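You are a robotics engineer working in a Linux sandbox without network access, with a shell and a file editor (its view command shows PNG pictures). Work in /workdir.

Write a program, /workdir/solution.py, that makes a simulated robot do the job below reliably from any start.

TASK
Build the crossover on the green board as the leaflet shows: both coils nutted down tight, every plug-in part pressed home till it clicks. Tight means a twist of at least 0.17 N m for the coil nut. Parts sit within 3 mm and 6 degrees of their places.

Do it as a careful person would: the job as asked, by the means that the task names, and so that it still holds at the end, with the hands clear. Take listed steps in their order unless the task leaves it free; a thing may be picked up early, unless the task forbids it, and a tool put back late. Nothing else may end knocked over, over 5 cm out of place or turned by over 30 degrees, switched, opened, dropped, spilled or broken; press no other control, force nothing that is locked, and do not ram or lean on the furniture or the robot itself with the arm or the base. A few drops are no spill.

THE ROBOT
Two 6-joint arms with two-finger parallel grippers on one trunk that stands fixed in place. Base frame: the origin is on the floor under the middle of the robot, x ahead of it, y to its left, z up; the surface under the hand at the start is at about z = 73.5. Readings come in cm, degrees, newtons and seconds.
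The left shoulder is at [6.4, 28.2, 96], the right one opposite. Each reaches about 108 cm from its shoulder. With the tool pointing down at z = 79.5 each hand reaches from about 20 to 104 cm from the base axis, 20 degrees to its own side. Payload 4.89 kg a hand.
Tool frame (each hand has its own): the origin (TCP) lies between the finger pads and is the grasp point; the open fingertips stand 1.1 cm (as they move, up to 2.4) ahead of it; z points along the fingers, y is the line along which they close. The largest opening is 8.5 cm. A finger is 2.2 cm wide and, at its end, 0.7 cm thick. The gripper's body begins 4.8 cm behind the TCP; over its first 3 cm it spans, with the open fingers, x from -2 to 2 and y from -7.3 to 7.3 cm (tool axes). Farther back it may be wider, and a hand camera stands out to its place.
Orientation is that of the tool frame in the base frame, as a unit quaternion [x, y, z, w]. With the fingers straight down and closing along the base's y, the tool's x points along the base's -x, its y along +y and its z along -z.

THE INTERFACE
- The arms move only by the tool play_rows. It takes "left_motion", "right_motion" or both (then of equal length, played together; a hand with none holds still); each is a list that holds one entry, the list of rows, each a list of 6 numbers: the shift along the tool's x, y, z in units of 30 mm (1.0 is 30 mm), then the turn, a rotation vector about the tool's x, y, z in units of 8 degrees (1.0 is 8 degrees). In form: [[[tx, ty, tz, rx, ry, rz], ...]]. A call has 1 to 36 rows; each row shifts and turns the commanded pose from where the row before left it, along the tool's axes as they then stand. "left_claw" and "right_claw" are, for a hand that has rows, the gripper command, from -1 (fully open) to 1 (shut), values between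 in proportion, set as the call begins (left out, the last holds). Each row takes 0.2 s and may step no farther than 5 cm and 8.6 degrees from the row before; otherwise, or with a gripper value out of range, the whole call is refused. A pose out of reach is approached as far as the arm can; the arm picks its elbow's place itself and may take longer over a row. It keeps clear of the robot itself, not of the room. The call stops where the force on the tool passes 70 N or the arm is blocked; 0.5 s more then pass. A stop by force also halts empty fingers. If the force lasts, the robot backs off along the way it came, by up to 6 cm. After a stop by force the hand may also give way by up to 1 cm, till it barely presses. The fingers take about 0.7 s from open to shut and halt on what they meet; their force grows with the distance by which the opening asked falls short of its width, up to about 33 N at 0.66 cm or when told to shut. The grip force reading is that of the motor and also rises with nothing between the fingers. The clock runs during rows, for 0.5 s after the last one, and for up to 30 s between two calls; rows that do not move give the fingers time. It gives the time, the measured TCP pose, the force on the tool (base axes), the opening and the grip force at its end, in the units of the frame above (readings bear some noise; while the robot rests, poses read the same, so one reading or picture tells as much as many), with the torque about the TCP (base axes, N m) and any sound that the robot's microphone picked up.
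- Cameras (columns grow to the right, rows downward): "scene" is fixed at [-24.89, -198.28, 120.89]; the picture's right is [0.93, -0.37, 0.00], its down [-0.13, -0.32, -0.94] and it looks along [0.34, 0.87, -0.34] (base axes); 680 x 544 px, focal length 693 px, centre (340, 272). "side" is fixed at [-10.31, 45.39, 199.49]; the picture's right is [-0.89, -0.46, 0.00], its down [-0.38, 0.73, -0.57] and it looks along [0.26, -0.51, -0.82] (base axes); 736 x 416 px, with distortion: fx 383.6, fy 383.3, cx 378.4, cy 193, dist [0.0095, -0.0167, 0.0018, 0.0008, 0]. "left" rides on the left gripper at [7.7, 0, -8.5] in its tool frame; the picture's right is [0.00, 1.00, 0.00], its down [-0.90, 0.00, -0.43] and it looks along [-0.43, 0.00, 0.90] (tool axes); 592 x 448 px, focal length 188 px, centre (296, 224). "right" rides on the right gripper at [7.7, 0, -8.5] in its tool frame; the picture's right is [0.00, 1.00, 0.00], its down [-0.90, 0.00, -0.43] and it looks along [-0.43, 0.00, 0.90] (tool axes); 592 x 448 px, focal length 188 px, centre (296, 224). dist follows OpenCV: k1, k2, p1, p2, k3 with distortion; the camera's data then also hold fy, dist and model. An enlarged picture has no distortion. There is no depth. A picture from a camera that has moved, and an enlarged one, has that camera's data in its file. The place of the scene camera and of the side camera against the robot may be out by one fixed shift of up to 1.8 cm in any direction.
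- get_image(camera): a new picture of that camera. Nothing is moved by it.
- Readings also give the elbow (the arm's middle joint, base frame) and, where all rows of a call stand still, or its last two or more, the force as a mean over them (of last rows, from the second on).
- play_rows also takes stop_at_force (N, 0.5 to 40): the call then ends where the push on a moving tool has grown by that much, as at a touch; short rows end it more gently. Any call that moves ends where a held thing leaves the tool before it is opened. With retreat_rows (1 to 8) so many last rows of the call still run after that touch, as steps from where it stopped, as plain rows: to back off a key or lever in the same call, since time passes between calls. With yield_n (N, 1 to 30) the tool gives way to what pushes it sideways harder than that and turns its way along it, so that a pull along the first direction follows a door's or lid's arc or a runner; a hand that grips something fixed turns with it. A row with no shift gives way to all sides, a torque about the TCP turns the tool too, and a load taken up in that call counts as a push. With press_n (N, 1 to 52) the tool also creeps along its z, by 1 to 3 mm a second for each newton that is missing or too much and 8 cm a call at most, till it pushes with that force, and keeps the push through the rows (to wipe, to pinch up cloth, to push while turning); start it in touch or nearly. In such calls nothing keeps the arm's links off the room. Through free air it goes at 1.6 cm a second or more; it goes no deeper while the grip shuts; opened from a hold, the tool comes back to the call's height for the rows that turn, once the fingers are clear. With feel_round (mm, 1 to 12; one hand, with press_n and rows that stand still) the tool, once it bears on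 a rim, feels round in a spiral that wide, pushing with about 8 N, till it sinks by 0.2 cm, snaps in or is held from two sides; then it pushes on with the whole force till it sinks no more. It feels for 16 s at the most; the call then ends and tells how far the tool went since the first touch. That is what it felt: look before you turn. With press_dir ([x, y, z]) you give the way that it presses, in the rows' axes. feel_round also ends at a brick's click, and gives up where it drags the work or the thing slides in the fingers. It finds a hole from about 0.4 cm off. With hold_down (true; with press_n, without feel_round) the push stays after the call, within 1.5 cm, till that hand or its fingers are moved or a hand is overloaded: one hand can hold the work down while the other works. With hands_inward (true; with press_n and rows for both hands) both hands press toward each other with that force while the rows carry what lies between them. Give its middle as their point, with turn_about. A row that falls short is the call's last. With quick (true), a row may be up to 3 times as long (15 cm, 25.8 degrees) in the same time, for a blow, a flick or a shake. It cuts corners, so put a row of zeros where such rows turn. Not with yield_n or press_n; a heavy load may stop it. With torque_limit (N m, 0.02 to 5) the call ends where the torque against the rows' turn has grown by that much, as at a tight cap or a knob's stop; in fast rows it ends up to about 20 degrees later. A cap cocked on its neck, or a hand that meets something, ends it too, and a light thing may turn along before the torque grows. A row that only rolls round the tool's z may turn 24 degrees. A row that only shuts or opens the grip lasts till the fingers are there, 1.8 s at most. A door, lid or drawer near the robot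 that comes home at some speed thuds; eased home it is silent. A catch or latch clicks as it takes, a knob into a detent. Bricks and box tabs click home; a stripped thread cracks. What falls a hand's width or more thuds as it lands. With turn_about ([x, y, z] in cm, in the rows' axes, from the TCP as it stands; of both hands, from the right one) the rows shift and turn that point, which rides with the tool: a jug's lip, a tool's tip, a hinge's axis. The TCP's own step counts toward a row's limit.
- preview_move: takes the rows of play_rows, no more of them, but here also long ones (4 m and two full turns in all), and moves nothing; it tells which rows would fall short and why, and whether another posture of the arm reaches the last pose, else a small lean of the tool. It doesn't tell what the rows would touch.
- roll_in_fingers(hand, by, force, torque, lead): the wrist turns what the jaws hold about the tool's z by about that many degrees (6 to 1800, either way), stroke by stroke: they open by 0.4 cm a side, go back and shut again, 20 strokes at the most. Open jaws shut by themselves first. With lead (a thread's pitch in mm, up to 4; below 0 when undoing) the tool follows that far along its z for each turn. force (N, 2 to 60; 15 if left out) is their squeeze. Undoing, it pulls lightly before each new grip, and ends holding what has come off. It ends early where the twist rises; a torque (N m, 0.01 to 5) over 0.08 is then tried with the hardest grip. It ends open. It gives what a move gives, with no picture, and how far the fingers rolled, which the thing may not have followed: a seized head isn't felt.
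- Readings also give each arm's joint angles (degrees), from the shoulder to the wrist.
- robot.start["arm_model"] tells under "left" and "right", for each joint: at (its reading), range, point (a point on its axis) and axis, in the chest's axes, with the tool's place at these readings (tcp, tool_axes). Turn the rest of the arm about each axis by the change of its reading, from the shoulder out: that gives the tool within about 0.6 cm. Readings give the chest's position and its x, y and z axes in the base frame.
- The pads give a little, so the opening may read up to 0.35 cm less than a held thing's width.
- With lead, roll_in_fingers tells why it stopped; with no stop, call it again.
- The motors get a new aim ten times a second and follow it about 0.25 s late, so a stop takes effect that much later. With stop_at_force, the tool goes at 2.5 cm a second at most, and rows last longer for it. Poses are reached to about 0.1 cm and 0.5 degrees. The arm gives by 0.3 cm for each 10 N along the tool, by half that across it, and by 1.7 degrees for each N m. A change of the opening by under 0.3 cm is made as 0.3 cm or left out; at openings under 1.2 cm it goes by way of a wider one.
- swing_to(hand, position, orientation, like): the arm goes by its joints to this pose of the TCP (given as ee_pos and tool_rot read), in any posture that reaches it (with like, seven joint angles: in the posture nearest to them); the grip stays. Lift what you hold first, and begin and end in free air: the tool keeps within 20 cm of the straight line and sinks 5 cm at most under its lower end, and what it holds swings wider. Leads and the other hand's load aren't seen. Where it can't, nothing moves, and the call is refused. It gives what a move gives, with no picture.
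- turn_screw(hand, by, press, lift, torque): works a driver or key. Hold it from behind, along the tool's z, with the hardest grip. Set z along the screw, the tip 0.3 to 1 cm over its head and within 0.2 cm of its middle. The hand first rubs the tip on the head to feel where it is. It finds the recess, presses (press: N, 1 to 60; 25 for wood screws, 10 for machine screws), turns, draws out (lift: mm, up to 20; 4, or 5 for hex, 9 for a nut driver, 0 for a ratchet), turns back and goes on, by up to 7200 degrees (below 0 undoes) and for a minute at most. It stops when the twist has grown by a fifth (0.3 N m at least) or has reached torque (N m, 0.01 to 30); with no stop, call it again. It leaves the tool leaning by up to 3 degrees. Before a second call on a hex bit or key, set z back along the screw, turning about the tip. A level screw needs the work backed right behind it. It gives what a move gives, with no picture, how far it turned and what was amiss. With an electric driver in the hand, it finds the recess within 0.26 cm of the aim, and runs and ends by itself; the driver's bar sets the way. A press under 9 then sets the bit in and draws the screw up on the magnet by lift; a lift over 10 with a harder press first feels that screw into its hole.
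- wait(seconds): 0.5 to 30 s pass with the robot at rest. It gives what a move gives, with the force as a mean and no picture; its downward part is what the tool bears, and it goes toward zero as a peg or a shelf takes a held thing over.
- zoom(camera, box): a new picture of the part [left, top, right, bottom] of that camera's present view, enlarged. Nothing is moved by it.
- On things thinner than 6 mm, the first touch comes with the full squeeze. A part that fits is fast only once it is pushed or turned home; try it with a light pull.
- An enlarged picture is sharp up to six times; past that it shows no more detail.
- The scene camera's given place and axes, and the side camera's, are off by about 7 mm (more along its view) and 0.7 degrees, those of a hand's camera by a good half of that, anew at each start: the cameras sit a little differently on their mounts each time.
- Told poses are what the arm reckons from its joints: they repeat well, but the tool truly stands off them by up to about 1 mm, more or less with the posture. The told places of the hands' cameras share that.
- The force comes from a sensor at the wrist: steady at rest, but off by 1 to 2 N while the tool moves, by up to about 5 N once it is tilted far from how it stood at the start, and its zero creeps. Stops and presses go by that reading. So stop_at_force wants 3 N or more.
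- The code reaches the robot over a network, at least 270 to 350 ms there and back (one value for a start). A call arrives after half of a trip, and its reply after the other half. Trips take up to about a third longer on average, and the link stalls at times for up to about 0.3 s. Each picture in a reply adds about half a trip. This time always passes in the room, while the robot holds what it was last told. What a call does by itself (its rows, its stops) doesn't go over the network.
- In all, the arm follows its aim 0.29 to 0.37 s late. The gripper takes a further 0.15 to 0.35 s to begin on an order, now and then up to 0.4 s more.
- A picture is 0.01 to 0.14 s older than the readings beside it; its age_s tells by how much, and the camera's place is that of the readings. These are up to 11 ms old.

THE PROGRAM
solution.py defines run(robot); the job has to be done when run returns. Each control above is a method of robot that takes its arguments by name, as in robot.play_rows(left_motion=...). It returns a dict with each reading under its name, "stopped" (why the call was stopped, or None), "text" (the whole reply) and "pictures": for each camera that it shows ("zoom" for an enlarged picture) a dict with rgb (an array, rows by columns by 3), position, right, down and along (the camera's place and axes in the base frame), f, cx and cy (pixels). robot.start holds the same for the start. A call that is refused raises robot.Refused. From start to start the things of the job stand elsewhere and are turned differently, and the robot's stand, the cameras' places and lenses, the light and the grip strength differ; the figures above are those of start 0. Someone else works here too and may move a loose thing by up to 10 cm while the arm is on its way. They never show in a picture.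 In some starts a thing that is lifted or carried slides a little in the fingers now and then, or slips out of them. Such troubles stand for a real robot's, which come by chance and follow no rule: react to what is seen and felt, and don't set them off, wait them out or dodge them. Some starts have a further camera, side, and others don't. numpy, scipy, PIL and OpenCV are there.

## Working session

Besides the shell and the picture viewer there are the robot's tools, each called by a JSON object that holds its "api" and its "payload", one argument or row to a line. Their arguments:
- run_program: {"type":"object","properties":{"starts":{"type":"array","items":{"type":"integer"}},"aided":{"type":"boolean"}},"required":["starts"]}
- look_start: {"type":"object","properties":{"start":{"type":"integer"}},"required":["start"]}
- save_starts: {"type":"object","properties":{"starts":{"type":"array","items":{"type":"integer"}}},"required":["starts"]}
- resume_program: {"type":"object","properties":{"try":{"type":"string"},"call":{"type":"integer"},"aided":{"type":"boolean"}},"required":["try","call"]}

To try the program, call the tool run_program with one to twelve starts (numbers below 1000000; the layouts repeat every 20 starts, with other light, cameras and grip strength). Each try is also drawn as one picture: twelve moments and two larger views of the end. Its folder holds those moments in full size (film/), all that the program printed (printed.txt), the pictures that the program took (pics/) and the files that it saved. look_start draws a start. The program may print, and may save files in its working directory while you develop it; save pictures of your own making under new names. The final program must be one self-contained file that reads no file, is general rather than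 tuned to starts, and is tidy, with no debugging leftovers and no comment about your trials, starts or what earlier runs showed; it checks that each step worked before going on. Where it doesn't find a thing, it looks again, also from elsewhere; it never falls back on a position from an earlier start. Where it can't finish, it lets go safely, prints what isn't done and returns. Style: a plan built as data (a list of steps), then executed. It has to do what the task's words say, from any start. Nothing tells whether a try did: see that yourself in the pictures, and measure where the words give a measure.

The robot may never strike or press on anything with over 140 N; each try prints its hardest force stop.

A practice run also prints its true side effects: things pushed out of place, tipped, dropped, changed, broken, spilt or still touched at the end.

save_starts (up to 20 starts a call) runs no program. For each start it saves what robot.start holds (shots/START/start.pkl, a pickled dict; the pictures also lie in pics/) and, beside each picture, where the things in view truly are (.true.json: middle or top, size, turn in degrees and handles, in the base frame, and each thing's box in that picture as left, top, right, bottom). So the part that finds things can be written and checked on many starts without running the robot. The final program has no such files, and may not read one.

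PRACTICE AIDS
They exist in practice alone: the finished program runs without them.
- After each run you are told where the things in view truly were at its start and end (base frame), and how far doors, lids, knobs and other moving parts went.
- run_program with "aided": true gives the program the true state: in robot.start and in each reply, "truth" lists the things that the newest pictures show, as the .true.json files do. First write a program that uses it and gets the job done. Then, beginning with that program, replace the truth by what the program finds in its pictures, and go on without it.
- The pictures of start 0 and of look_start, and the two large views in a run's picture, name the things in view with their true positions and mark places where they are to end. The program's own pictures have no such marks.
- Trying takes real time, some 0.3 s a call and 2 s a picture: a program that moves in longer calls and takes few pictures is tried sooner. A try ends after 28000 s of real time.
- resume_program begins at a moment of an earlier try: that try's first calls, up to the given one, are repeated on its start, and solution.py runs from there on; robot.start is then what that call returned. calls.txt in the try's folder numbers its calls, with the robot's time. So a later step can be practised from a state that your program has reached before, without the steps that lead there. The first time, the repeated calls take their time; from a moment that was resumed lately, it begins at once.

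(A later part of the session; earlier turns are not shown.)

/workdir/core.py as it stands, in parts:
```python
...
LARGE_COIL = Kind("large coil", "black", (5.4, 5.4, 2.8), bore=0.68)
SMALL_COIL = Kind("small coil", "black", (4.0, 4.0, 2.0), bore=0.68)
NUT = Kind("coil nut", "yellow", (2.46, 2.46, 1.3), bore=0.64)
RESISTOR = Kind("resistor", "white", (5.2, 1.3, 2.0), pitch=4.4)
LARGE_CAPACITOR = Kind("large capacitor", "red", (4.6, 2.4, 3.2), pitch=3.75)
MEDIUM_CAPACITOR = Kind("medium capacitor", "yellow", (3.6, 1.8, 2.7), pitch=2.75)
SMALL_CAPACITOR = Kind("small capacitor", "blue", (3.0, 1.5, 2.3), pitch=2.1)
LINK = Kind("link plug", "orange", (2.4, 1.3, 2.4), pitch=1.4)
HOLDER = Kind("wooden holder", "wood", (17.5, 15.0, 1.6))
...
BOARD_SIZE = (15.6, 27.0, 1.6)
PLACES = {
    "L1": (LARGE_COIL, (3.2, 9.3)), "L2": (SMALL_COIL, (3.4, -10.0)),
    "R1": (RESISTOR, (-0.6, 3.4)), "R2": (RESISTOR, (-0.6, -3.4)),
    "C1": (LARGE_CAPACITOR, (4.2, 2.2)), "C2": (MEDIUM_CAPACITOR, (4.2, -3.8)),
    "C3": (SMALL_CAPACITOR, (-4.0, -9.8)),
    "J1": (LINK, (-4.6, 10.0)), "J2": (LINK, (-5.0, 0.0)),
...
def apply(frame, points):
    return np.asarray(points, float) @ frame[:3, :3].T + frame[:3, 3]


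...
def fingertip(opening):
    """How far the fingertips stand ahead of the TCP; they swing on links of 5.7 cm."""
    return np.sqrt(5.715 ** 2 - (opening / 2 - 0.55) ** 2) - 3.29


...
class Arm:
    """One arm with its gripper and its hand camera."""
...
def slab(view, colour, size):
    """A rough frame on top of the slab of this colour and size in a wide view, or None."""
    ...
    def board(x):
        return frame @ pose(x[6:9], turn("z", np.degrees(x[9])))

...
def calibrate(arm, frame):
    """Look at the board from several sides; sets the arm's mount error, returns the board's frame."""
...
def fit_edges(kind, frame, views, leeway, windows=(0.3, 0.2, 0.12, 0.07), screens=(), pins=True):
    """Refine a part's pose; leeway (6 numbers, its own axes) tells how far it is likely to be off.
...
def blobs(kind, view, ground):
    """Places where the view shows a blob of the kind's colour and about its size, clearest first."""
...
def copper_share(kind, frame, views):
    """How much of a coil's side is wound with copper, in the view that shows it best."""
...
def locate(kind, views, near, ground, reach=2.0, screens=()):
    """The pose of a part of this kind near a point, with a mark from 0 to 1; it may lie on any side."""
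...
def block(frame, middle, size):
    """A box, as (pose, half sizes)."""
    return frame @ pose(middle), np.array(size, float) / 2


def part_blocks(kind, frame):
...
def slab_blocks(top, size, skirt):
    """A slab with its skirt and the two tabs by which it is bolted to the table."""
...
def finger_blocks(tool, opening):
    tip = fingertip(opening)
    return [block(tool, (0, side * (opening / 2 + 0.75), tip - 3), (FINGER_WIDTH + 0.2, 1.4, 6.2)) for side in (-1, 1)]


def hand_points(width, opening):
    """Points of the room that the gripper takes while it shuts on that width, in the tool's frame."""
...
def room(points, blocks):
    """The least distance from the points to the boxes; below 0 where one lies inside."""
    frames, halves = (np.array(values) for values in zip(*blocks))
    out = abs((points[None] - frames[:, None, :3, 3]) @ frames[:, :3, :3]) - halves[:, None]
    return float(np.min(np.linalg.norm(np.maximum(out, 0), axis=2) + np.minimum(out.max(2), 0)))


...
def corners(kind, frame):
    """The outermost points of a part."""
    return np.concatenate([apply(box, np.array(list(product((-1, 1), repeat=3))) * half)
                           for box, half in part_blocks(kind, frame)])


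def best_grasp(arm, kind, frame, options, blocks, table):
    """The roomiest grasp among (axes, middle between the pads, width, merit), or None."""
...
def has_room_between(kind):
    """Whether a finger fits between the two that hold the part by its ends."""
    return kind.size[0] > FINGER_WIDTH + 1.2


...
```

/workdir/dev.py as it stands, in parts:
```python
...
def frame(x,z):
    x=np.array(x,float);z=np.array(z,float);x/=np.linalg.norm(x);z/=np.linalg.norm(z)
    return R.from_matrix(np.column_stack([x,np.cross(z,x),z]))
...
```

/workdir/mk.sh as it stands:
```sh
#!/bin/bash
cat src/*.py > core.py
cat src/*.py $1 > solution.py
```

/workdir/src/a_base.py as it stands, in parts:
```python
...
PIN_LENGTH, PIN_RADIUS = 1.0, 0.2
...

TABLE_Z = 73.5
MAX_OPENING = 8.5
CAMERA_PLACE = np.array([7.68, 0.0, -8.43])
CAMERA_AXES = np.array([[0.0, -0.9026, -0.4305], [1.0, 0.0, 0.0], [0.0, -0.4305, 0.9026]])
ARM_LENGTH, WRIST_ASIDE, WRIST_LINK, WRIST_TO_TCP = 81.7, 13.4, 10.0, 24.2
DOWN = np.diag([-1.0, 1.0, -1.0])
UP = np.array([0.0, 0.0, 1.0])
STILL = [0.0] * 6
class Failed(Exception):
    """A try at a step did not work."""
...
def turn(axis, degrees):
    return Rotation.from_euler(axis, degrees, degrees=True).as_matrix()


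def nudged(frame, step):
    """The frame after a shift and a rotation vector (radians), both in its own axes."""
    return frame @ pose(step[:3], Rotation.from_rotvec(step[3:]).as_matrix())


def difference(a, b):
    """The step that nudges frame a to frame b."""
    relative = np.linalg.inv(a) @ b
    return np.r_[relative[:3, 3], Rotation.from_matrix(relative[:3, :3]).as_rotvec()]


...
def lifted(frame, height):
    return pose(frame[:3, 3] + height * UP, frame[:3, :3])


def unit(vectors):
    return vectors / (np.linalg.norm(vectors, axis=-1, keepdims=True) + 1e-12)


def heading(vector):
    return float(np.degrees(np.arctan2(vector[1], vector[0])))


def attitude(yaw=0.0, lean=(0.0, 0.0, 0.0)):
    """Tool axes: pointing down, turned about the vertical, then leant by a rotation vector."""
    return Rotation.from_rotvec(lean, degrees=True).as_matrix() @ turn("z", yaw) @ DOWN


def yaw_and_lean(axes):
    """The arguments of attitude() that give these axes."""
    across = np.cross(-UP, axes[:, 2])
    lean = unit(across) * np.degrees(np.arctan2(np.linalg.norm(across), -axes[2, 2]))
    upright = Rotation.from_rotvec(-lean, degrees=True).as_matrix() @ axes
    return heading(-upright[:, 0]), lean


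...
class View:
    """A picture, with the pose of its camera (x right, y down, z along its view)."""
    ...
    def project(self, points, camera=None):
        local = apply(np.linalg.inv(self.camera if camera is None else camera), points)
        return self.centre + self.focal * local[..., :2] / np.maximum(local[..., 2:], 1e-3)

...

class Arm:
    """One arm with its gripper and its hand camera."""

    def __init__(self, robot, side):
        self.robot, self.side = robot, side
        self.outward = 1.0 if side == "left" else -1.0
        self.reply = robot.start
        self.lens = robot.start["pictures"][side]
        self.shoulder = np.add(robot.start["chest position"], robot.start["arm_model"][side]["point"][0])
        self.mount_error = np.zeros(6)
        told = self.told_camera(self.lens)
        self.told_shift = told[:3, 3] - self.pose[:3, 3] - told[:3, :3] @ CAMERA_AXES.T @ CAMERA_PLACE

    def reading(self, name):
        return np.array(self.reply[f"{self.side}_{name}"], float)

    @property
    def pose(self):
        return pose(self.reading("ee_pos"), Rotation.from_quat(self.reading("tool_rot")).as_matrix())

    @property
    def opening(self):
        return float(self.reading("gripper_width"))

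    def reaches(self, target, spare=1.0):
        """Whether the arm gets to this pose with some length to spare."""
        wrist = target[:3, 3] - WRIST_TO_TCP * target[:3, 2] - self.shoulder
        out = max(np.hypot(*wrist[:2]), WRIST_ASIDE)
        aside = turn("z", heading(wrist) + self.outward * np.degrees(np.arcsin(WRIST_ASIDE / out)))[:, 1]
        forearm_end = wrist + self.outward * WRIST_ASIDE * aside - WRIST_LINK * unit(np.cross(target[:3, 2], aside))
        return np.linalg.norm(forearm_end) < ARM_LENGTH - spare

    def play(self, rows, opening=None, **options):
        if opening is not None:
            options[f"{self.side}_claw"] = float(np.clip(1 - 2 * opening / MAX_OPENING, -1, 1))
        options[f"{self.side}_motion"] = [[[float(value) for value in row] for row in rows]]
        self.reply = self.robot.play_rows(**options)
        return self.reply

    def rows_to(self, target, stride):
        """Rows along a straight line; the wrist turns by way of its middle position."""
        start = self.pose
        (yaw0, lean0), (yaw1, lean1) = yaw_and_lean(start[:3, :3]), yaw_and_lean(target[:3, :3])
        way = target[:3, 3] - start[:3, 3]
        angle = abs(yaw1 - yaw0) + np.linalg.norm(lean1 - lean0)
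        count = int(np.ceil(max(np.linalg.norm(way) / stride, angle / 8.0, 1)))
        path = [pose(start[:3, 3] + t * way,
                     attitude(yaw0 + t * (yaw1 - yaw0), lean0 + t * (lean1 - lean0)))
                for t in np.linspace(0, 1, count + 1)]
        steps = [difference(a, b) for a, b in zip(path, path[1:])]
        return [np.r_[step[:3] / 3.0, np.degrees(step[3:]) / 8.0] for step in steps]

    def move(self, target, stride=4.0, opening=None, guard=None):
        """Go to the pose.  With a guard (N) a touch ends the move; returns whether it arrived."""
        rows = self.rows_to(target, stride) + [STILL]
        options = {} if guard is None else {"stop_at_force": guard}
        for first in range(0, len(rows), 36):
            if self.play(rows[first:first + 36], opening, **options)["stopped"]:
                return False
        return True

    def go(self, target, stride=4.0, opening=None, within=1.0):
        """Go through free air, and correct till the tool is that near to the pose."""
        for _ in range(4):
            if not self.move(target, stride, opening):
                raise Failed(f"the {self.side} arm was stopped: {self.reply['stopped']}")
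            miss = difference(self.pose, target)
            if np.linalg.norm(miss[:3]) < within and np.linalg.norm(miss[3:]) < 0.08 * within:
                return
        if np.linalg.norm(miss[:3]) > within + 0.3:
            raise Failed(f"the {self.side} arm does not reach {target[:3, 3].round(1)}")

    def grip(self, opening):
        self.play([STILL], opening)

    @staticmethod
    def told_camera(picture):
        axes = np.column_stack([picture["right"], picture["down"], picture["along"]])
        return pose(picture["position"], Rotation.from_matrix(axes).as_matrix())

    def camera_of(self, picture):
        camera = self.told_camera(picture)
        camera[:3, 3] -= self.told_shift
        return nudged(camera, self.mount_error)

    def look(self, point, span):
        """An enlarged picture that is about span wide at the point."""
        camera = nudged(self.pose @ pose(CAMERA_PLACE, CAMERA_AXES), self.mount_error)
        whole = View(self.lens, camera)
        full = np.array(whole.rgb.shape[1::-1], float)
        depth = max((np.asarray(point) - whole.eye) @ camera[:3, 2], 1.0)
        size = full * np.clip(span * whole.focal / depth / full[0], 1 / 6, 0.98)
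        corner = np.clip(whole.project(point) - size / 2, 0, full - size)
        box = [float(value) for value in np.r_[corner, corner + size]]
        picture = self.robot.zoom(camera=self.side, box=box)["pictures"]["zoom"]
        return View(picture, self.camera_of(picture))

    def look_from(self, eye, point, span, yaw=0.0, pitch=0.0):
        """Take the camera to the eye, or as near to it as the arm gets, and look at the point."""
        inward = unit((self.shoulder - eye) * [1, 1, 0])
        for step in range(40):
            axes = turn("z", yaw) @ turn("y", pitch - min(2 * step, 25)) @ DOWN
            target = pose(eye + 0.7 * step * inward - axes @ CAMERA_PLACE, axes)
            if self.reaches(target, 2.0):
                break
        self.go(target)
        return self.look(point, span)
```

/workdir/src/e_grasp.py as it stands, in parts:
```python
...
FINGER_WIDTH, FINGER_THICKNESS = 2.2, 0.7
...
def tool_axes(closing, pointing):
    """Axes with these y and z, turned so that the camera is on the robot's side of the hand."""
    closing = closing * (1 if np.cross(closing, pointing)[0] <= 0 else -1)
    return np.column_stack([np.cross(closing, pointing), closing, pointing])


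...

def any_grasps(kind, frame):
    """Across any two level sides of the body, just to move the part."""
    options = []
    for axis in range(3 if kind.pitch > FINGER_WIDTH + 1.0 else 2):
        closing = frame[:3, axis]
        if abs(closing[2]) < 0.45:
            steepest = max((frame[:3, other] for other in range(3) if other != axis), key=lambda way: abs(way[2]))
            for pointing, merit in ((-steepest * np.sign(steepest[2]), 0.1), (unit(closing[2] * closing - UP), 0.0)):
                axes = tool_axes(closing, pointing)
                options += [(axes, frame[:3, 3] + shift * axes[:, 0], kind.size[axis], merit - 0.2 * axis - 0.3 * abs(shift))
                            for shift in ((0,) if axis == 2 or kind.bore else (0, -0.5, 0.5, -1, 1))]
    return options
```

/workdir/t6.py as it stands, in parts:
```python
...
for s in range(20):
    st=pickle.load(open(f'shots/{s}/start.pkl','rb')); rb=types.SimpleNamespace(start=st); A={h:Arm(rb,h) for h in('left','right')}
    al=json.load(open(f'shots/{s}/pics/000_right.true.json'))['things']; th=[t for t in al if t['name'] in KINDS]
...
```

View /workdir/v/a.png

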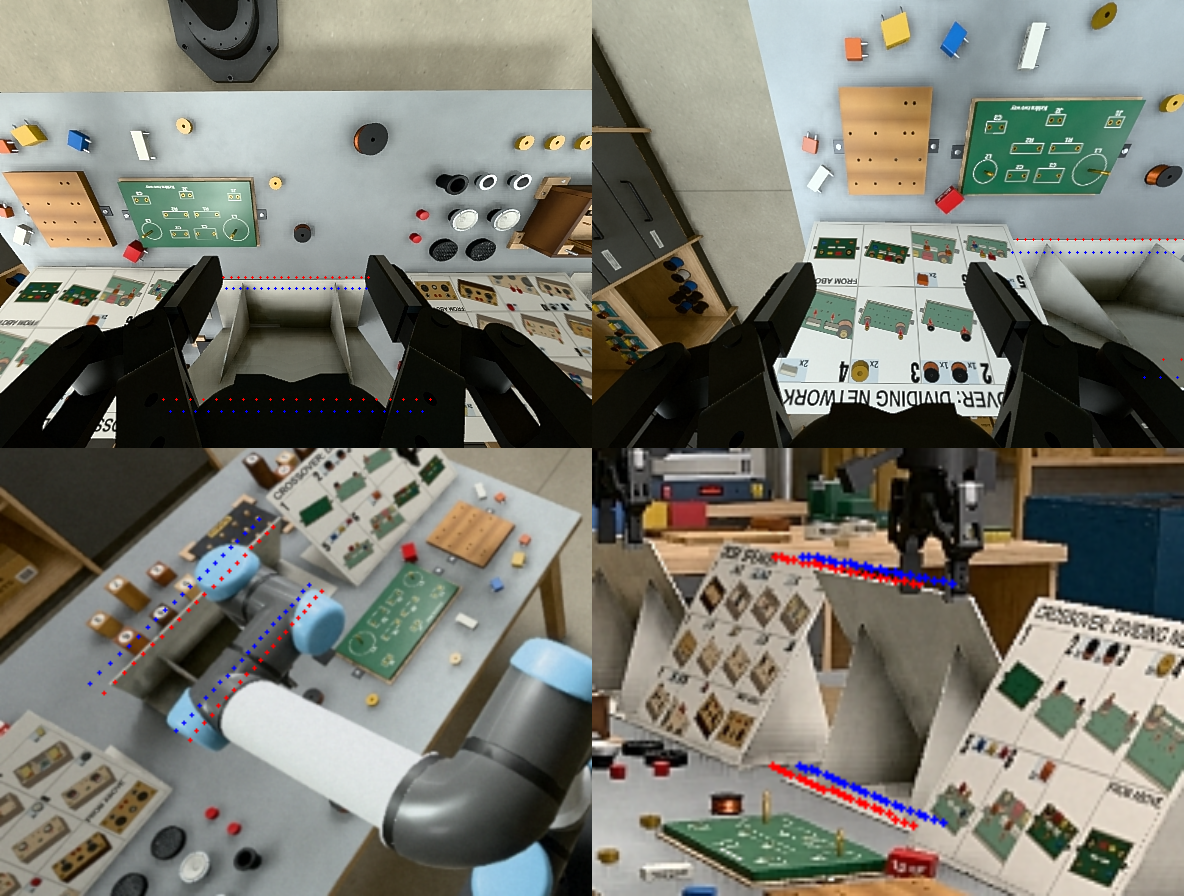

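```bash
cd /workdir
python3 - <<'E'
import re
s=open('src/a_base.py').read()
old=s[s.index("class Arm:"):]
new='''class Arm:
    """One arm with its gripper and its hand camera; both arms share the newest readings."""

    def __init__(self, robot, side, readings):
        self.robot, self.side, self.readings = robot, side, readings
        self.outward = 1.0 if side == "left" else -1.0
        self.lens = robot.start["pictures"][side]
        self.shoulder = np.add(robot.start["chest position"], robot.start["arm_model"][side]["point"][0])
        self.mount_error = np.zeros(6)
        told = self.told_camera(self.lens)
        self.told_shift = told[:3, 3] - self.pose[:3, 3] - told[:3, :3] @ CAMERA_AXES.T @ CAMERA_PLACE
        self.held = None    # the part in the fingers, with its frame in the tool's

    def reading(self, name):
        return np.array(self.readings[f"{self.side}_{name}"], float)

    @property
    def pose(self):
        return pose(self.reading("ee_pos"), Rotation.from_quat(self.reading("tool_rot")).as_matrix())

    @property
    def opening(self):
        return float(self.reading("gripper_width"))

    def reaches(self, target, spare=1.0):
        """Whether the arm gets to this pose with some length to spare."""
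        wrist = target[:3, 3] - WRIST_TO_TCP * target[:3, 2] - self.shoulder
        out = max(np.hypot(*wrist[:2]), WRIST_ASIDE)
        aside = turn("z", heading(wrist) + self.outward * np.degrees(np.arcsin(WRIST_ASIDE / out)))[:, 1]
        forearm_end = wrist + self.outward * WRIST_ASIDE * aside - WRIST_LINK * unit(np.cross(target[:3, 2], aside))
        return np.linalg.norm(forearm_end) < ARM_LENGTH - spare

    def within_reach(self, target):
        """The pose, drawn in toward the shoulder as far as need be."""
        inward = unit((self.shoulder - target[:3, 3]) * [1, 1, 0])
        while not self.reaches(target, 0.3):
            target = pose(target[:3, 3] + 0.3 * inward, target[:3, :3])
        return target

    def play(self, rows, opening=None, **options):
        if opening is not None:
            options[f"{self.side}_claw"] = float(np.clip(1 - 2 * opening / MAX_OPENING, -1, 1))
        options[f"{self.side}_motion"] = [[[float(value) for value in row] for row in rows]]
        reply = self.robot.play_rows(**options)
        self.readings.update(reply)
        return reply

    def rows_to(self, target, stride):
        """Rows along a straight line; the wrist turns by way of its middle position."""
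        start = self.pose
        (yaw0, lean0), (yaw1, lean1) = yaw_and_lean(start[:3, :3]), yaw_and_lean(target[:3, :3])
        way = target[:3, 3] - start[:3, 3]
        angle = abs(yaw1 - yaw0) + np.linalg.norm(lean1 - lean0)
        count = int(np.ceil(max(np.linalg.norm(way) / stride, angle / 8.0, 1)))
        path = [pose(start[:3, 3] + t * way,
                     attitude(yaw0 + t * (yaw1 - yaw0), lean0 + t * (lean1 - lean0)))
                for t in np.linspace(0, 1, count + 1)]
        steps = [difference(a, b) for a, b in zip(path, path[1:])]
        return [np.r_[step[:3] / 3.0, np.degrees(step[3:]) / 8.0] for step in steps]

    def move(self, target, stride=4.0, opening=None, guard=None):
        """Go to the pose.  With a guard (N) a touch ends the move; returns whether it arrived."""
        rows = self.rows_to(target, stride) + [STILL]
        options = {} if guard is None else {"stop_at_force": guard}
        for first in range(0, len(rows), 36):
            if self.play(rows[first:first + 36], opening, **options)["stopped"]:
                return False
        return True

    def go(self, target, stride=4.0, opening=None, within=1.0):
        """Go through free air, and correct till the tool is that near to the pose."""
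        for _ in range(4):
            if not self.move(target, stride, opening):
                raise Failed(f"the {self.side} arm was stopped: {self.readings['stopped']}")
            miss = difference(self.pose, target)
            if np.linalg.norm(miss[:3]) < within and np.linalg.norm(miss[3:]) < 0.08 * within:
                return
        if np.linalg.norm(miss[:3]) > within + 0.3:
            raise Failed(f"the {self.side} arm does not reach {target[:3, 3].round(1)}")

    def rise(self):
        if self.pose[2, 3] < TRAVEL_Z - 1:
            self.go(self.within_reach(lifted(self.pose, TRAVEL_Z - self.pose[2, 3])), stride=2.5)

    def travel(self, target, opening=None, within=1.0):
        """Go up, across above everything on the table, and down to the pose."""
        self.rise()
        if target[2, 3] < TRAVEL_Z - 1:
            self.go(self.within_reach(lifted(target, TRAVEL_Z - target[2, 3])), opening=opening)
        self.go(self.within_reach(target), opening=opening, within=within)

    def park(self):
        """Stand aside, out of the other arm's way."""
        aside = pose([45.0, self.outward * 50.0, TRAVEL_Z + 12], DOWN)
        if np.linalg.norm(difference(self.pose, aside)) > 2:
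            self.travel(aside)

    def grip(self, opening):
        self.play([STILL], opening)

    @staticmethod
    def told_camera(picture):
        axes = np.column_stack([picture["right"], picture["down"], picture["along"]])
        return pose(picture["position"], Rotation.from_matrix(axes).as_matrix())

    def camera_of(self, picture):
        camera = self.told_camera(picture)
        camera[:3, 3] -= self.told_shift
        return nudged(camera, self.mount_error)

    def look(self, point, span):
        """An enlarged picture that is about span wide at the point."""
        camera = nudged(self.pose @ pose(CAMERA_PLACE, CAMERA_AXES), self.mount_error)
        whole = View(self.lens, camera)
        full = np.array(whole.rgb.shape[1::-1], float)
        depth = max((np.asarray(point) - whole.eye) @ camera[:3, 2], 1.0)
        size = full * np.clip(span * whole.focal / depth / full[0], 1 / 6, 0.98)
        corner = np.clip(whole.project(point) - size / 2, 0, full - size)
        box = [float(value) for value in np.r_[corner, corner + size]]
        picture = self.robot.zoom(camera=self.side, box=box)["pictures"]["zoom"]
        return View(picture, self.camera_of(picture))

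    def look_from(self, eye, point, span, yaw=0.0, pitch=0.0):
        """Take the camera to the eye, or as near to it as the arm gets, and look at the point."""
        inward = unit((self.shoulder - eye) * [1, 1, 0])
        for step in range(40):
            axes = turn("z", yaw) @ turn("y", pitch - min(2 * step, 25)) @ DOWN
            target = pose(eye + 0.7 * step * inward - axes @ CAMERA_PLACE, axes)
            if self.reaches(target, 2.0):
                break
        self.rise()
        self.go(target, opening=None if self.held else MAX_OPENING)
        return self.look(point, span)
'''
s=s.replace(old,new).replace("TABLE_Z = 73.5\n","TABLE_Z = 73.5\nTRAVEL_Z = TABLE_Z + 13.0\n")
open('src/a_base.py','w').write(s)
s=open('src/e_grasp.py').read()
old=s[s.index("def any_grasps"):]
new='''def any_grasps(kind, frame):
    """Across any two level sides of the body, or across its top and its pins, just to move the part."""
    options = []
    for axis in range(3):
        closing, middle, width = frame[:3, axis], frame[:3, 3], kind.size[axis]
        if axis == 2 and 0 < kind.pitch < FINGER_WIDTH + 1.0:
            if kind.pitch > FINGER_WIDTH:
                continue
            middle, width = middle - PIN_LENGTH / 2 * closing, width + PIN_LENGTH
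        if abs(closing[2]) < 0.45:
            steepest = max((frame[:3, other] for other in range(3) if other != axis), key=lambda way: abs(way[2]))
            for pointing, merit in ((-steepest * np.sign(steepest[2]), 0.1), (unit(closing[2] * closing - UP), 0.0)):
                axes = tool_axes(closing, pointing)
                options += [(axes, middle + shift * axes[:, 0], width, merit - 0.2 * axis - 0.3 * abs(shift))
                            for shift in ((0,) if axis == 2 or kind.bore else (0, -0.5, 0.5, -1, 1))]
    return options
'''
open('src/e_grasp.py','w').write(s.replace(old,new))
E
./mk.sh /dev/null; sed -i "s/Arm(rb,h) for/Arm(rb,h,dict(st)) for/" t6.py; python3 t6.py
```

```text
     0 large capacitor leaflet gap 2.3
1 resistor [  0.8 -18.6] tight clear 0.45 margin 0.6 depth 0.8
2 resistor [-13.2 -37.2] tight clear 0.4 margin 0.25 depth 1.1
2 link plug [ 9.8 -4.7] 170.0 90 NO DIRECT; relay: (3.4, 1.2)
3 medium capacitor [ -2.2 -18. ] -164.0 162 NO DIRECT; relay: (3.6, 1.2)
3 link plug [ 10.7 -11.7] -5.0 90 NO DIRECT; relay: (3.4, 1.2)
3 link plug [-11.3 -21.5] tight clear 0.13 margin 0.25 depth 0.95
4 small capacitor [  3.5 -18.5] 48.0 180 NO DIRECT; relay: (1.5, 1.2)
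4 link plug [10.8 -4.6] 96.0 90 NO DIRECT; relay: (2.4, 1.2)
     6 resistor leaflet gap 2.4
7 link plug [ -7.  -18.1] 132.0 90 NO DIRECT; relay: (2.4, 1.2)
7 link plug [  2.1 -15.8] tight clear 0.21 margin 0.25 depth 0.8
8 link plug [10.5 -5.9] 106.0 90 NO DIRECT; relay: (2.4, 1.2)
8 link plug [ -0.9 -18.7] tight clear 0.13 margin 0.25 depth 0.8
10 medium capacitor [-13.4 -29.3] tight clear 0.35 margin 0.25 depth 0.85
11 resistor [  7.6 -17.2] 117.0 90 NO DIRECT; relay: (2.0, 1.2)
     12 resistor leaflet gap 1.6
12 link plug [ -3.1 -41.2] tight clear 0.41 margin 0.25 depth 0.95
13 medium capacitor [ 10.1 -12.3] 15.0 92 NO DIRECT; relay: (3.6, 1.2)
     13 medium capacitor leaflet gap 1.5
13 resistor [  3.  -38.5] tight clear 0.31 margin 0.6 depth 0.65
13 link plug [ 10.4 -26.6] 135.0 90 NO DIRECT; relay: (2.4, 1.2)
     13 link plug leaflet gap 1.6
15 small capacitor [  1.1 -17.9] -12.0 82 NO DIRECT; relay: (3.0, 1.2)
15 resistor [-10.2  -0.3] tight clear 0.45 margin 0.6 depth 0.65
15 link plug [ -5.9 -17.1] -33.0 90 NO DIRECT; relay: (2.4, 1.2)
16 large capacitor [-10.7  -1.6] tight clear 0.48 margin 0.6 depth 0.7
18 small capacitor [-9.6 -7.2] 5.0 89 NO DIRECT; relay: (3.3, 1.2)
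18 resistor [-10.6   0.4] -172.0 91 NO DIRECT; relay: (2.0, 1.2)
18 resistor [-13.9 -30.7] tight clear 0.13 margin 0.25 depth 0.95
18 link plug [10.2 -5.5] 79.0 90 NO DIRECT; relay: (2.4, 1.2)
18 link plug [ 10.3 -21.4] 161.0 90 NO DIRECT; relay: (2.4, 1.2)
19 resistor [ -6.7 -16.9] 123.0 90 NO DIRECT; relay: (2.0, 1.2)
5.664309978485107
```

```bash
cd /workdir && cat > src/f_bench.py <<'E'


# ---------------------------------------------------------------- what lies where

SURVEYS = [[(-6, 40, 40), (-6, 16, 40), (-6, -10, 40), (-6, -36, 40)],      # eyes, from the board's middle
           [(-12, 50, 34), (-12, 28, 34), (-12, 4, 34), (-12, -20, 34), (-12, -42, 34)]]
CLOSE_EYES = [(-8, -10, 21), (-7, 0, 21), (-8, 10, 21)]                     # eyes, from the part


@dataclass(eq=False)
class Part:
    kind: Kind
    frame: np.ndarray


class Bench:
    """The two arms, and what is known of the table: the board, the holder and the parts."""

    def __init__(self, robot):
        readings = dict(robot.start)
        self.left, self.right = Arm(robot, "left", readings), Arm(robot, "right", readings)
        self.board = None
        self.slabs = []     # (frame of the top, size, width of the skirt)
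        self.loose = []
        self.built = {}     # by place

    def only(self, arm):
        """The arm, once the other one is out of its way."""
        (self.right if arm is self.left else self.left).park()
        return arm

    def arm_for(self, point):
        return self.only(self.left if point[1] > self.board[1, 3] + 3 else self.right)

    @property
    def table(self):
        return self.board[2, 3] - BOARD_SIZE[2]

    def ground(self, point):
        """The height of what lies under the point; None away from the kit's end of the table."""
        x, y, _ = point - self.board[:3, 3]
        if not (-25 < x < 18 and -52 < y < 58):
            return None
        for top, size, _ in self.slabs:
            if np.all(abs(apply(np.linalg.inv(top), point)[:2]) < np.array(size[:2]) / 2):
                return top[2, 3]
        return self.table

    def seat(self, place, level=0.0):
        """The frame at this level above a place of the board, with x along the part that goes there."""
        return self.board @ pose([*PLACES[place][1], level], turn("z", 90))

    def blocks(self, without=None):
        """Everything that stands on the table, as boxes."""
        blocks = [box for slab_ in self.slabs for box in slab_blocks(*slab_)]
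        blocks += [block(self.seat(place), (0, 0, kind.size[2] / 2 + 0.4), (0.7, 0.7, kind.size[2] + 0.8))
                   for place, (kind, _) in PLACES.items() if kind.bore]
        return blocks + [box for part in [*self.loose, *self.built.values()] if part is not without
                         for box in part_blocks(part.kind, part.frame)]

    def find_board(self):
        """Find the board and the holder, and with the board's sockets gauge both hand cameras."""
        for eye in ([48, 8, 114], [40, -10, 118], [52, 22, 118]):
            view = self.only(self.left).look_from(np.array(eye, float), np.array([eye[0] + 10, 0, TABLE_Z]), 200)
            self.board = slab(view, "green", BOARD_SIZE)
            if self.board is not None:
                break
        else:
            raise Failed("the green board was not found")
        self.board = calibrate(self.left, self.board)
        calibrate(self.only(self.right), self.board)
        self.slabs = [(self.board, BOARD_SIZE, 0.6)]
        views = [self.survey_view(eye) for eye in SURVEYS[0][2:]]
        top = slab(views[-1], "wood", HOLDER.size)
        if top is not None:
            middle = lifted(top, self.table + HOLDER.size[2] / 2 - top[2, 3])
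            middle = fit_edges(HOLDER, middle, views, [1, 1, 0.05, 0.005, 0.005, 0.05], (0.8, 0.4, 0.2, 0.12))[0]
            self.slabs.append((lifted(middle, HOLDER.size[2] / 2), HOLDER.size, 0.0))

    def survey_view(self, eye):
        eye = self.board[:3, 3] + eye
        return self.arm_for(eye).look_from(eye, np.array([self.board[0, 3] - 6, eye[1], self.table]), 64, pitch=-8)

    def is_known(self, point):
        return any(room(point[None], part_blocks(part.kind, part.frame)) < 0.3
                   for part in [*self.loose, *self.built.values()])

    def examine(self, arm, kind, near):
        """Look closely for a part of this kind near the point, and note it if it is there."""
        ground = self.ground(near)
        if ground is None:
            return None
        point = np.array([*near[:2], ground + min(kind.size) / 2])
        views = [arm.look_from(point + eye, point, 13, pitch=-12) for eye in CLOSE_EYES]
        frame, mark = locate(kind, views, point, ground)
        if mark < 0.58 or self.is_known(frame[:3, 3]) or (kind.colour == "black" and copper_share(kind, frame, views) < 0.4):
            return None
        self.loose.append(Part(kind, frame))
        return self.loose[-1]

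    def search(self, wanted):
        """Look the table over, and once more from elsewhere, till parts of these kinds are found."""
        wanted = list(wanted)
        for eyes, least in zip(SURVEYS, (0.42, 0.3)):
            for eye in eyes if wanted and wanted[0].bore else eyes[::-1]:
                if not wanted:
                    return
                view = self.survey_view(eye)
                leads = [(kind, *locate(kind, [view], point, self.ground(point), 1.0))
                         for kind in dict.fromkeys(wanted) for point in blobs(kind, view, self.ground)[:6]
                         if abs(point[1] - view.eye[1]) < 17 and not self.is_known(point)]
                for kind, frame, mark in sorted(leads, key=lambda lead: -lead[2]):
                    if (mark > least and kind in wanted and not self.is_known(frame[:3, 3])
                            and self.examine(self.arm_for(view.eye), kind, frame[:3, 3])):
                        wanted.remove(kind)

    def find(self, kind):
        """A loose part of this kind."""
        if not any(part.kind is kind for part in self.loose):
            self.search([kind])
        parts = [part for part in self.loose if part.kind is kind]
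        if not parts:
            raise Failed(f"no {kind.name} was found")
        return parts[0]

    def free_spots(self, near):
        """Bare places on the table in front of the board, the roomy and near ones first."""
        spots = [self.board[:3, 3] + [x, y, -BOARD_SIZE[2]] for x in (-16, -14) for y in range(-38, 31, 2)]
        blocks = self.blocks()
        return sorted(spots, key=lambda spot: 0.02 * np.linalg.norm(spot - near) - min(room(spot[None] + UP * 0.4, blocks), 6.0))
E
cat > src/g_hands.py <<'E'


# ---------------------------------------------------------------- handling a part

def squared(frame):
    """The frame of a part in the tool's, once the pads have centred it and turned a side their way."""
    axis = np.argmax(abs(frame[1, :3]))
    side = frame[:3, axis] * np.sign(frame[1, axis])
    axes = Rotation.from_rotvec(np.cross(side, [0, 1, 0])).as_matrix() @ frame[:3, :3]
    return pose(frame[:3, 3] * [1, axis == 2, 1], axes)


def check_hold(arm, width):
    if not width - 0.4 < arm.opening < width + 0.2:
        raise Failed(f"the {arm.side} fingers stand at {arm.opening:.1f} cm, not at {width:.1f} cm")


def sight_in_hand(arm):
    return arm.look(apply(arm.pose, arm.held.frame[:3, 3]), 9)


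def gauge(arm):
    """Measure how the part sits in the fingers, where it may have slid and turned."""
    kind, tool = arm.held.kind, arm.pose
    view = sight_in_hand(arm)
    closing = abs(arm.held.frame[1, :3])
    leeway = np.r_[0.3 - 0.27 * closing, 0.01 + 0.08 * closing]
    frame, rim, _ = fit_edges(kind, tool @ arm.held.frame, [view], leeway, screens=finger_blocks(tool, arm.opening))
    if rim > 0.5:
        arm.held.frame = np.linalg.inv(tool) @ frame
    return rim


def pick(bench, arm, part, grasp):
    """Take a part off the table and lift it."""
    kind = part.kind
    bench.only(arm).travel(grasp.tool @ pose(-4.5 * UP), grasp.opening, within=0.3)
    view = arm.look(part.frame[:3, 3], 10)
    frame, rim, _ = fit_edges(kind, part.frame, [view], [0.15] * 3 + [0.02] * 3, screens=finger_blocks(arm.pose, arm.opening))
    bench.loose.remove(part)
    bench.last_seen = part
    if rim < 0.5 or np.linalg.norm(frame[:3, 3] - part.frame[:3, 3]) > 0.4:
        raise Failed(f"the {kind.name} is no longer where it was seen")
    shift = (frame[:3, 3] - part.frame[:3, 3]) * [1, 1, 0]
    target = pose(grasp.tool[:3, 3] + shift, grasp.tool[:3, :3])
    arm.go(target @ pose(-2.8 * UP), within=0.12)
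    if not arm.move(target, stride=0.5, guard=4) and np.linalg.norm(difference(arm.pose, target)[:3]) > 0.25:
        raise Failed(f"the fingers met something on their way to the {kind.name}")
    arm.grip(0)
    arm.held = Part(kind, squared(np.linalg.inv(arm.pose) @ pose(part.frame[:3, 3] + shift, part.frame[:3, :3])))
    check_hold(arm, grasp.width)
    arm.go(arm.pose @ pose(-2.5 * UP), stride=1.0)
    arm.rise()
    check_hold(arm, grasp.width)


def let_go(arm, margin=0.5):
    """Open a little and draw back along the fingers."""
    arm.grip(arm.opening + 2 * margin)
    arm.held = None
    arm.go(arm.pose @ pose(-4.0 * UP), stride=1.5)


def put_down(bench, arm):
    """Lay the part in the fingers on a free spot of the table, on a flat side if the hand can lean so."""
    kind, held = arm.held.kind, arm.held.frame
    flat = held[:3, 2 if kind.bore else 1]
    ways = [turn("z", yaw) @ turn("y", lean) @ DOWN for lean in range(-20, 56, 5) for yaw in (0, 90 * arm.outward)]
    ways.sort(key=lambda axes: -round(abs((axes @ flat)[2]), 2))
    hand = hand_points(arm.opening, arm.opening + 1.2)
    points = np.concatenate([hand, corners(kind, held)])
    blocks = bench.blocks()
    for axes, spot in product(ways, bench.free_spots(arm.pose[:3, 3])[:12]):
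        lowest = min((corners(kind, held) @ axes[2]).min(), (hand @ axes[2]).min() - 0.1)
        target = pose([*(spot - axes @ held[:3, 3])[:2], spot[2] - lowest], axes)
        if arm.reaches(target, 2.0) and room(apply(target, points), blocks) > 1.0:
            break
    else:
        raise Failed(f"there is no free spot for the {kind.name}")
    bench.only(arm).travel(lifted(target, 1.5))
    arm.move(lifted(target, -0.1), stride=0.3, guard=4)
    bench.last_seen = Part(kind, arm.pose @ held)
    let_go(arm, 0.6)


def fetch(bench, arm, kind):
    """Get a part of this kind into the hand; one that lies awkwardly is first laid on a free spot."""
    for _ in range(4):
        part = bench.find(kind)
        blocks = bench.blocks(without=part)
        options = (round_grasps if kind.bore else end_grasps)(kind, part.frame)
        grasp = best_grasp(arm, kind, part.frame, options, blocks, bench.table)
        if grasp:
            return pick(bench, arm, part, grasp)
        for mover in (arm, bench.left if arm is bench.right else bench.right):
            grasp = best_grasp(mover, kind, part.frame, any_grasps(kind, part.frame), blocks, bench.table)
            if grasp:
                pick(bench, mover, part, grasp)
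                put_down(bench, mover)
                break
        else:
            raise Failed(f"there is no room to take hold of the {kind.name}")
    raise Failed(f"the {kind.name} does not come to lie so that it can be taken")


def hand_over(bench):
    """The left hand takes the plug-in part by its faces from the right one, which holds its ends."""
    giver, taker = bench.right, bench.left
    kind = giver.held.kind
    spot = np.array([bench.board[0, 3] - 10, bench.board[1, 3] - 8, bench.table + 11])
    tools = [pose(spot, turn("x", -45) @ turn("z", way)) @ np.linalg.inv(giver.held.frame) for way in (0, 180)]
    giver.travel(max(tools, key=lambda tool: tool[1, 2]), within=0.3)
    gauge(giver)
    part = giver.pose @ giver.held.frame
    width, height = kind.size[1:]
    cover = height / 2 + apply(np.linalg.inv(giver.held.frame), [0, 0, 0])[2] + FINGER_WIDTH / 2
    depth = min(height - 0.6, 1.5) if has_room_between(kind) else height - cover - 0.2
    target = pose(apply(part, (height / 2 - depth + fingertip(width)) * UP), tool_axes(part[:3, 1], -part[:3, 2]))
    taker.travel(target @ pose(-5.0 * UP), width + 1.2, within=0.2)
    taker.go(target @ pose(-(depth + 0.8) * UP), within=0.1)
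    if not taker.move(target, stride=0.4, guard=4) and np.linalg.norm(difference(taker.pose, target)[:3]) > 0.3:
        raise Failed(f"the left fingers met something on their way to the {kind.name}")
    taker.grip(0)
    check_hold(taker, width)
    taker.held = Part(kind, squared(np.linalg.inv(taker.pose) @ giver.pose @ giver.held.frame))
    let_go(giver)
    giver.go(giver.pose @ pose(-5.0 * UP))
    check_hold(taker, width)
E
cat > src/h_steps.py <<'E'


# ---------------------------------------------------------------- the steps

NUT_TORQUE = 0.26       # N m; the job asks for 0.17 at least
THREAD_PITCH = 1.0      # mm
STUD_SPARE = 0.76       # how far a stud stands out of its coil


def seated_tool(arm, seat, yaw):
    """The tool's pose, with about this yaw, that puts the part in the fingers into the seat."""
    if arm.held.kind.bore:
        held = arm.held.frame
        axes = attitude(yaw)
        upright = Rotation.from_rotvec(np.cross(axes @ held[:3, 2] * np.sign(-held[2, 2]), UP)).as_matrix() @ axes
        return pose(seat[:3, 3] - upright @ held[:3, 3], upright)
    tools = [seat @ pose(axes=turn("z", way)) @ np.linalg.inv(arm.held.frame) for way in (0, 180)]
    return max(tools, key=lambda tool: tool[:3, 0] @ attitude(yaw)[:, 0])


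def bring(bench, seat, yaw, above):
    """Carry the part in the left hand to a little above its seat; returns the tool's pose at the seat."""
    arm = bench.only(bench.left)
    arm.travel(lifted(seated_tool(arm, seat, yaw), above + 1.2), within=0.3)
    gauge(arm)
    target = seated_tool(arm, seat, yaw)
    arm.go(lifted(target, above + 0.4), stride=0.5, within=0.06)
    return target


def set_coil(bench, place):
    kind, arm = PLACES[place][0], bench.left
    fetch(bench, arm, kind)
    seat = bench.seat(place, kind.size[2] / 2)
    target = bring(bench, seat, 0, kind.size[2] + STUD_SPARE)
    arm.move(lifted(target, -0.4), stride=0.25, guard=5)
    if arm.pose[2, 3] > target[2, 3] + 0.5:
        raise Failed(f"the {kind.name} did not go onto its stud")
    let_go(arm)
    bench.built[place] = Part(kind, seat)


def nut_coil(bench, place):
    kind, arm = PLACES[place][0], bench.left
    fetch(bench, arm, NUT)
    seat = bench.seat(place, kind.size[2] + NUT.size[2] / 2)
    target = bring(bench, seat, 0, STUD_SPARE)
    arm.move(target, stride=0.15, guard=4)
    start = arm.pose
    arm.held = None
    for turns in range(0, 12, 2):
        reply = arm.robot.roll_in_fingers(hand="left", by=720, force=20, torque=NUT_TORQUE, lead=THREAD_PITCH)
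        arm.readings.update(reply)
        if reply["stopped"]:
            break
        arm.go(lifted(start, -0.1 * (turns + 2)), within=0.08)
    arm.go(lifted(arm.pose, 4.0), stride=1.5)
    bench.built[place + " nut"] = Part(NUT, seat)


def plug_in(bench, place):
    kind, arm = PLACES[place][0], bench.left
    fetch(bench, bench.right, kind)
    hand_over(bench)
    seat = bench.seat(place, kind.size[2] / 2)
    target = bring(bench, seat, -90, PIN_LENGTH)
    arm.move(lifted(target, -0.1), stride=0.15, guard=5)
    if arm.pose[2, 3] > target[2, 3] + 0.7:
        reply = arm.play([STILL] * 10, press_n=24, feel_round=4)
    else:
        reply = arm.play([STILL] * 8, press_n=24)
    if "snap" not in reply["text"]:
        raise Failed(f"the {kind.name} did not click home")
    let_go(arm)
    bench.built[place] = Part(kind, seat)


PLAN = [
    (set_coil, "L1"), (set_coil, "L2"),
    (nut_coil, "L1"), (nut_coil, "L2"),
    (plug_in, "R1"), (plug_in, "R2"),
    (plug_in, "C3"), (plug_in, "C2"), (plug_in, "C1"),
    (plug_in, "J1"), (plug_in, "J2"),
]


def run(robot):
    bench = Bench(robot)
    bench.find_board()
    bench.search([NUT if action is nut_coil else PLACES[place][0] for action, place in PLAN][::-1])
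    for action, place in PLAN:
        action(bench, place)
    bench.left.park()
E
cat > spy.py <<'E'


# ======== development logging (not part of the final program)
import pickle as _pk, time as _tm, traceback as _tb
np.set_printoptions(precision=2, suppress=True, linewidth=200)
_NAMES={'large copper coil':LARGE_COIL,'small copper coil':SMALL_COIL,'coil nut':NUT,'power resistor':RESISTOR,'large capacitor':LARGE_CAPACITOR,'medium capacitor':MEDIUM_CAPACITOR,'small capacitor':SMALL_CAPACITOR,'link plug':LINK}
_S={'truth':[], 'n':0, 'log':[], 'pic':0}
class _Spy:
    def __init__(s,r): s._r=r; s.start=r.start; s.Refused=r.Refused
    def __getattr__(s,n):
        f=getattr(s._r,n)
        def g(**k):
            r=f(**k); _S['n']+=1
            if n=='zoom':
                _S['pic']+=1
                _S['truth']=r.get('truth') or []
            else:
                extra=[l for l in r['text'].split('\n') if not l.startswith(('left_','right_','chest','time','left joints','right joints'))]
                if extra or 'press_n' in k:
                    h='left' if 'left_motion' in k or k.get('hand')=='left' else 'right'
                    print(f"   #{_S['n']} {n} {h}",{a:b for a,b in k.items() if 'motion' not in a and a!='hand'},r[h+'_ee_pos'],'F',r[h+'_wrist_force'],'w',r[h+'_gripper_width'],[e[:70] if e.startswith('stopped in') else e for e in extra])
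            return r
        return g
def _err(kind,frame):
    ts=[t for t in _S['truth'] if _NAMES.get(t['name']) is kind]
    if not ts: return 'no truth'
    c=frame[:3,3]-(frame[:3,2]*PIN_LENGTH/2 if kind.pitch else 0)
    t=min(ts,key=lambda t:np.linalg.norm(c-t['centre']))
    return f"err {c-t['centre']} yaw {((heading(frame[:,0])-t['yaw']+90)%180-90) if kind.pitch else 0:.0f} tilt {np.degrees(np.arccos(np.clip(frame[2,2],-1,1))):.0f}/{t['tilt']}"
def _pack(v): return dict(_v=1,rgb=v.rgb.astype(np.uint8),camera=v.camera,focal=v.focal,centre=v.centre)
def _wrap(name,before=None,after=None,cls=None):
    f=getattr(cls,name) if cls else globals()[name]
    def g(*a,**k):
        if before: before(*a,**k)
        try: r=f(*a,**k)
        except Failed as e:
            print(f"  #{_S['n']} {name} FAILED: {e}"); raise
        if after: after(r,*a,**k)
        return r
    g.__name__=name
    if cls: setattr(cls,name,g)
    else: globals()[name]=g
    return g
def _loc(r,kind,views,near,ground,*a,**k):
    if len(views)>1:
        print(f"  #{_S['n']} locate {kind.name} {r[0][:3,3]} mark {r[1]:.2f}",_err(kind,r[0]))
        if r[1]<.7: _S['log'].append(('locate',kind.name,[_pack(v) for v in views],near,ground,r,_S['truth']))
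_wrap('locate',after=_loc)
_wrap('adjust',after=lambda r,s,f:print('  cal',[len(x[1]) for x in s],r[0][:3],np.degrees(r[0][3:]),r[1][:3,3],round(heading(r[1][:,0]),2),round(r[2],2)))
def _sight(r,arm): _S['log'].append(('hand',arm.side,arm.held.kind.name,_pack(r),arm.pose,arm.held.frame.copy(),arm.opening,_S['truth'],_S['n']))
_wrap('sight_in_hand',after=_sight)
def _g0(arm,*a): _S['h']=arm.held.frame.copy()
def _g1(r,arm,*a): print(f"  #{_S['n']} gauge {arm.side} rim {r} at {arm.held.frame[:3,3]} before",_err(arm.held.kind,arm.pose@_S['h']),'| after',_err(arm.held.kind,arm.pose@arm.held.frame))
_wrap('gauge',_g0,_g1)
_wrap('pick',before=lambda b,arm,part,g:print(f"  #{_S['n']} pick {arm.side} {part.kind.name} {part.frame[:3,3]} w {g.width} open {g.opening:.1f} yaw/lean",*[np.round(x) for x in yaw_and_lean(g.tool[:3,:3])]))
_wrap('put_down',before=lambda b,arm:print(f"  #{_S['n']} put_down {arm.side}"))
_wrap('hand_over',before=lambda b:print(f"  #{_S['n']} hand_over"))
_wrap('bring',after=lambda r,*a:print(f"  #{_S['n']} bring target {r[:3,3]}"))
_wrap('search',before=lambda b,w:print(f"  #{_S['n']} search",[k.name for k in w]),cls=Bench)
def _step(b,place):
    print(f"#{_S['n']} STEP {place} t={b.left.readings['time_s']} cpu={_tm.process_time():.0f}")
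    _S.setdefault('states',{})[_S['n']]=dict(board=b.board,slabs=b.slabs,loose=[(p.kind.name,p.frame) for p in b.loose],built={k:(p.kind.name,p.frame) for k,p in b.built.items()},me=[a.mount_error for a in (b.left,b.right)],ts=[a.told_shift for a in (b.left,b.right)])
_m={f:_wrap(f.__name__,before=_step) for f in (set_coil,nut_coil,plug_in)}
PLAN=[(_m[a],p) for a,p in PLAN]
_run=run
def run(robot):
    try: _run(_Spy(robot))
    except Exception: _tb.print_exc(file=__import__('sys').stdout)
    finally:
        print('calls',_S['n'],'pics',_S['pic'])
        _pk.dump(dict(log=_S['log'],states=_S.get('states')),open('log.pkl','wb'))
E
./mk.sh spy.py && python3 -c "import solution"
```

```text
(no output)
```

{"api": "run_program", "payload": {
  "starts": [0],
  "aided": true
}}

```text
start 0: the program ran to its end; ended at 525 s after 193 calls; force stops 0; side effects: none; picture: runs/009_start0/film.png
truly, at the start (base frame, cm): large copper coil middle [47.0, 44.0, 74.9], turned 177.0 degrees; small copper coil middle [67.0, 31.5, 74.5], turned -60.0 degrees; large capacitor middle [71.8, -8.6, 74.9], turned -42.0 degrees; medium capacitor middle [45.6, -20.1, 74.4], turned 107.0 degrees; small capacitor middle [47.2, -11.0, 74.2], turned -33.0 degrees; power resistor middle [67.5, -34.3, 74.1], turned -40.0 degrees; power resistor middle [47.9, 0.9, 74.1], turned -1.0 degrees; link plug middle [60.7, -35.1, 74.1], turned 71.0 degrees; link plug middle [47.9, -25.7, 74.1], turned 0.0 degrees; coil nut middle [44.6, 9.5, 74.1], turned -161.0 degrees; coil nut middle [55.2, 25.8, 74.1], turned -25.0 degrees; leaflet middle [86.6, -16.5, 86.8], turned -91.0 degrees; bass port middle [55.0, 61.0, 75.7], turned -90.0 degrees; control knob middle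 [62.5, 58.5, 74.3], turned -90.0 degrees
truly, at the end (base frame, cm): large copper coil middle [65.7, 16.3, 76.5], turned 177.0 degrees; small copper coil middle [65.9, -3.0, 76.1], turned -60.0 degrees; large capacitor middle [71.8, -8.6, 74.9], turned -42.0 degrees; medium capacitor middle [45.6, -20.1, 74.4], turned 107.0 degrees; small capacitor middle [47.2, -11.0, 74.2], turned -33.0 degrees; power resistor middle [67.5, -34.3, 74.1], turned -40.0 degrees; power resistor middle [47.9, 0.9, 74.1], turned -1.0 degrees; link plug middle [60.7, -35.1, 74.1], turned 71.0 degrees; link plug middle [47.9, -25.7, 74.1], turned 0.0 degrees; coil nut middle [50.1, 7.2, 74.1], turned -167.0 degrees; coil nut middle [65.7, 16.3, 78.5], turned 147.0 degrees
aw 0 tilt 0/1 | after err [ 0.02  0.03 -0.21] yaw 0 tilt 1/1
  #160 bring target [65.9  -3.   77.58]
   #161 play_rows left {'stop_at_force': 5} [65.94, -2.99, 77.56] F [-0.2, 0.1, 0.1] w 4.01 ['stopped in row 16 (left hand): the force on the tool changed by as muc']
#163 STEP L1 t=301.6 cpu=42
  #163 pick left coil nut [55.11 25.76 74.06] w 2.46 open 3.7 yaw/lean -0.0 [-0.  0.  0.]
  #175 gauge left rim 0.7098170567772888 at [-0.23  0.    2.33] before err [-0.03 -0.07 -0.19] yaw 0 tilt 0/0 | after err [ 0.28 -0.06 -0.58] yaw 0 tilt 4/0
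  #177 bring target [65.59 16.29 80.77]
   #178 play_rows left {'stop_at_force': 4} [65.62, 16.3, 81.18] F [-0.9, -0.1, 0.2] w 2.33 ['stopped in row 8 (left hand): the force on the tool changed by as much']
   #179 roll_in_fingers left {'by': 720, 'force': 20, 'torque': 0.26, 'lead': 1.0} [65.82, 16.32, 81.17] F [-0.8, -0.3, 0.1] w 3.53 ['fingers rolled: 720.0', 'strokes: 6']
   #181 roll_in_fingers left {'by': 720, 'force': 20, 'torque': 0.26, 'lead': 1.0} [65.76, 16.28, 80.82] F [-0.4, -0.1, 0.1] w 3.53 ['fingers rolled: 720.0', 'strokes: 6']
   #184 roll_in_fingers left {'by': 720, 'force': 20, 'torque': 0.26, 'lead': 1.0} [65.8, 16.29, 80.64] F [-0.7, 0.1, 0.4] w 3.53 ['fingers rolled: 720.0', 'strokes: 6']
   #188 roll_in_fingers left {'by': 720, 'force': 20, 'torque': 0.26, 'lead': 1.0} [65.79, 16.29, 80.53] F [-0.9, -0.1, -0.1] w 3.53 ['fingers rolled: 182.0', 'strokes: 4', 'stopped: the twist at the wrist rose to the torque asked for']
#189 STEP L2 t=518.2 cpu=42
  #189 pick left coil nut [44.59  9.52 74.03] w 2.46 open 3.7 yaw/lean 0.0 [-0. -2.  0.]
  #193 pick FAILED: the coil nut is no longer where it was seen
  #193 nut_coil FAILED: the coil nut is no longer where it was seen
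Traceback (most recent call last):
  File "solution.py", line 1211, in run
    try: _run(_Spy(robot))
         ~~~~^^^^^^^^^^^^^
  File "solution.py", line 1143, in run
    action(bench, place)
    ~~~~~~^^^^^^^^^^^^^^
  File "solution.py", line 1179, in g
    try: r=f(*a,**k)
           ~^^^^^^^^
  File "solution.py", line 1096, in nut_coil
    fetch(bench, arm, NUT)
    ~~~~~^^^^^^^^^^^^^^^^^
  File "solution.py", line 1017, in fetch
    return pick(bench, arm, part, grasp)
  File "solution.py", line 1179, in g
    try: r=f(*a,**k)
           ~^^^^^^^^
  File "solution.py", line 966, in pick
    raise Failed(f"the {kind.name} is no longer where it was seen")
<run_path>.Failed: the coil nut is no longer where it was seen
calls 193 pics 69
```

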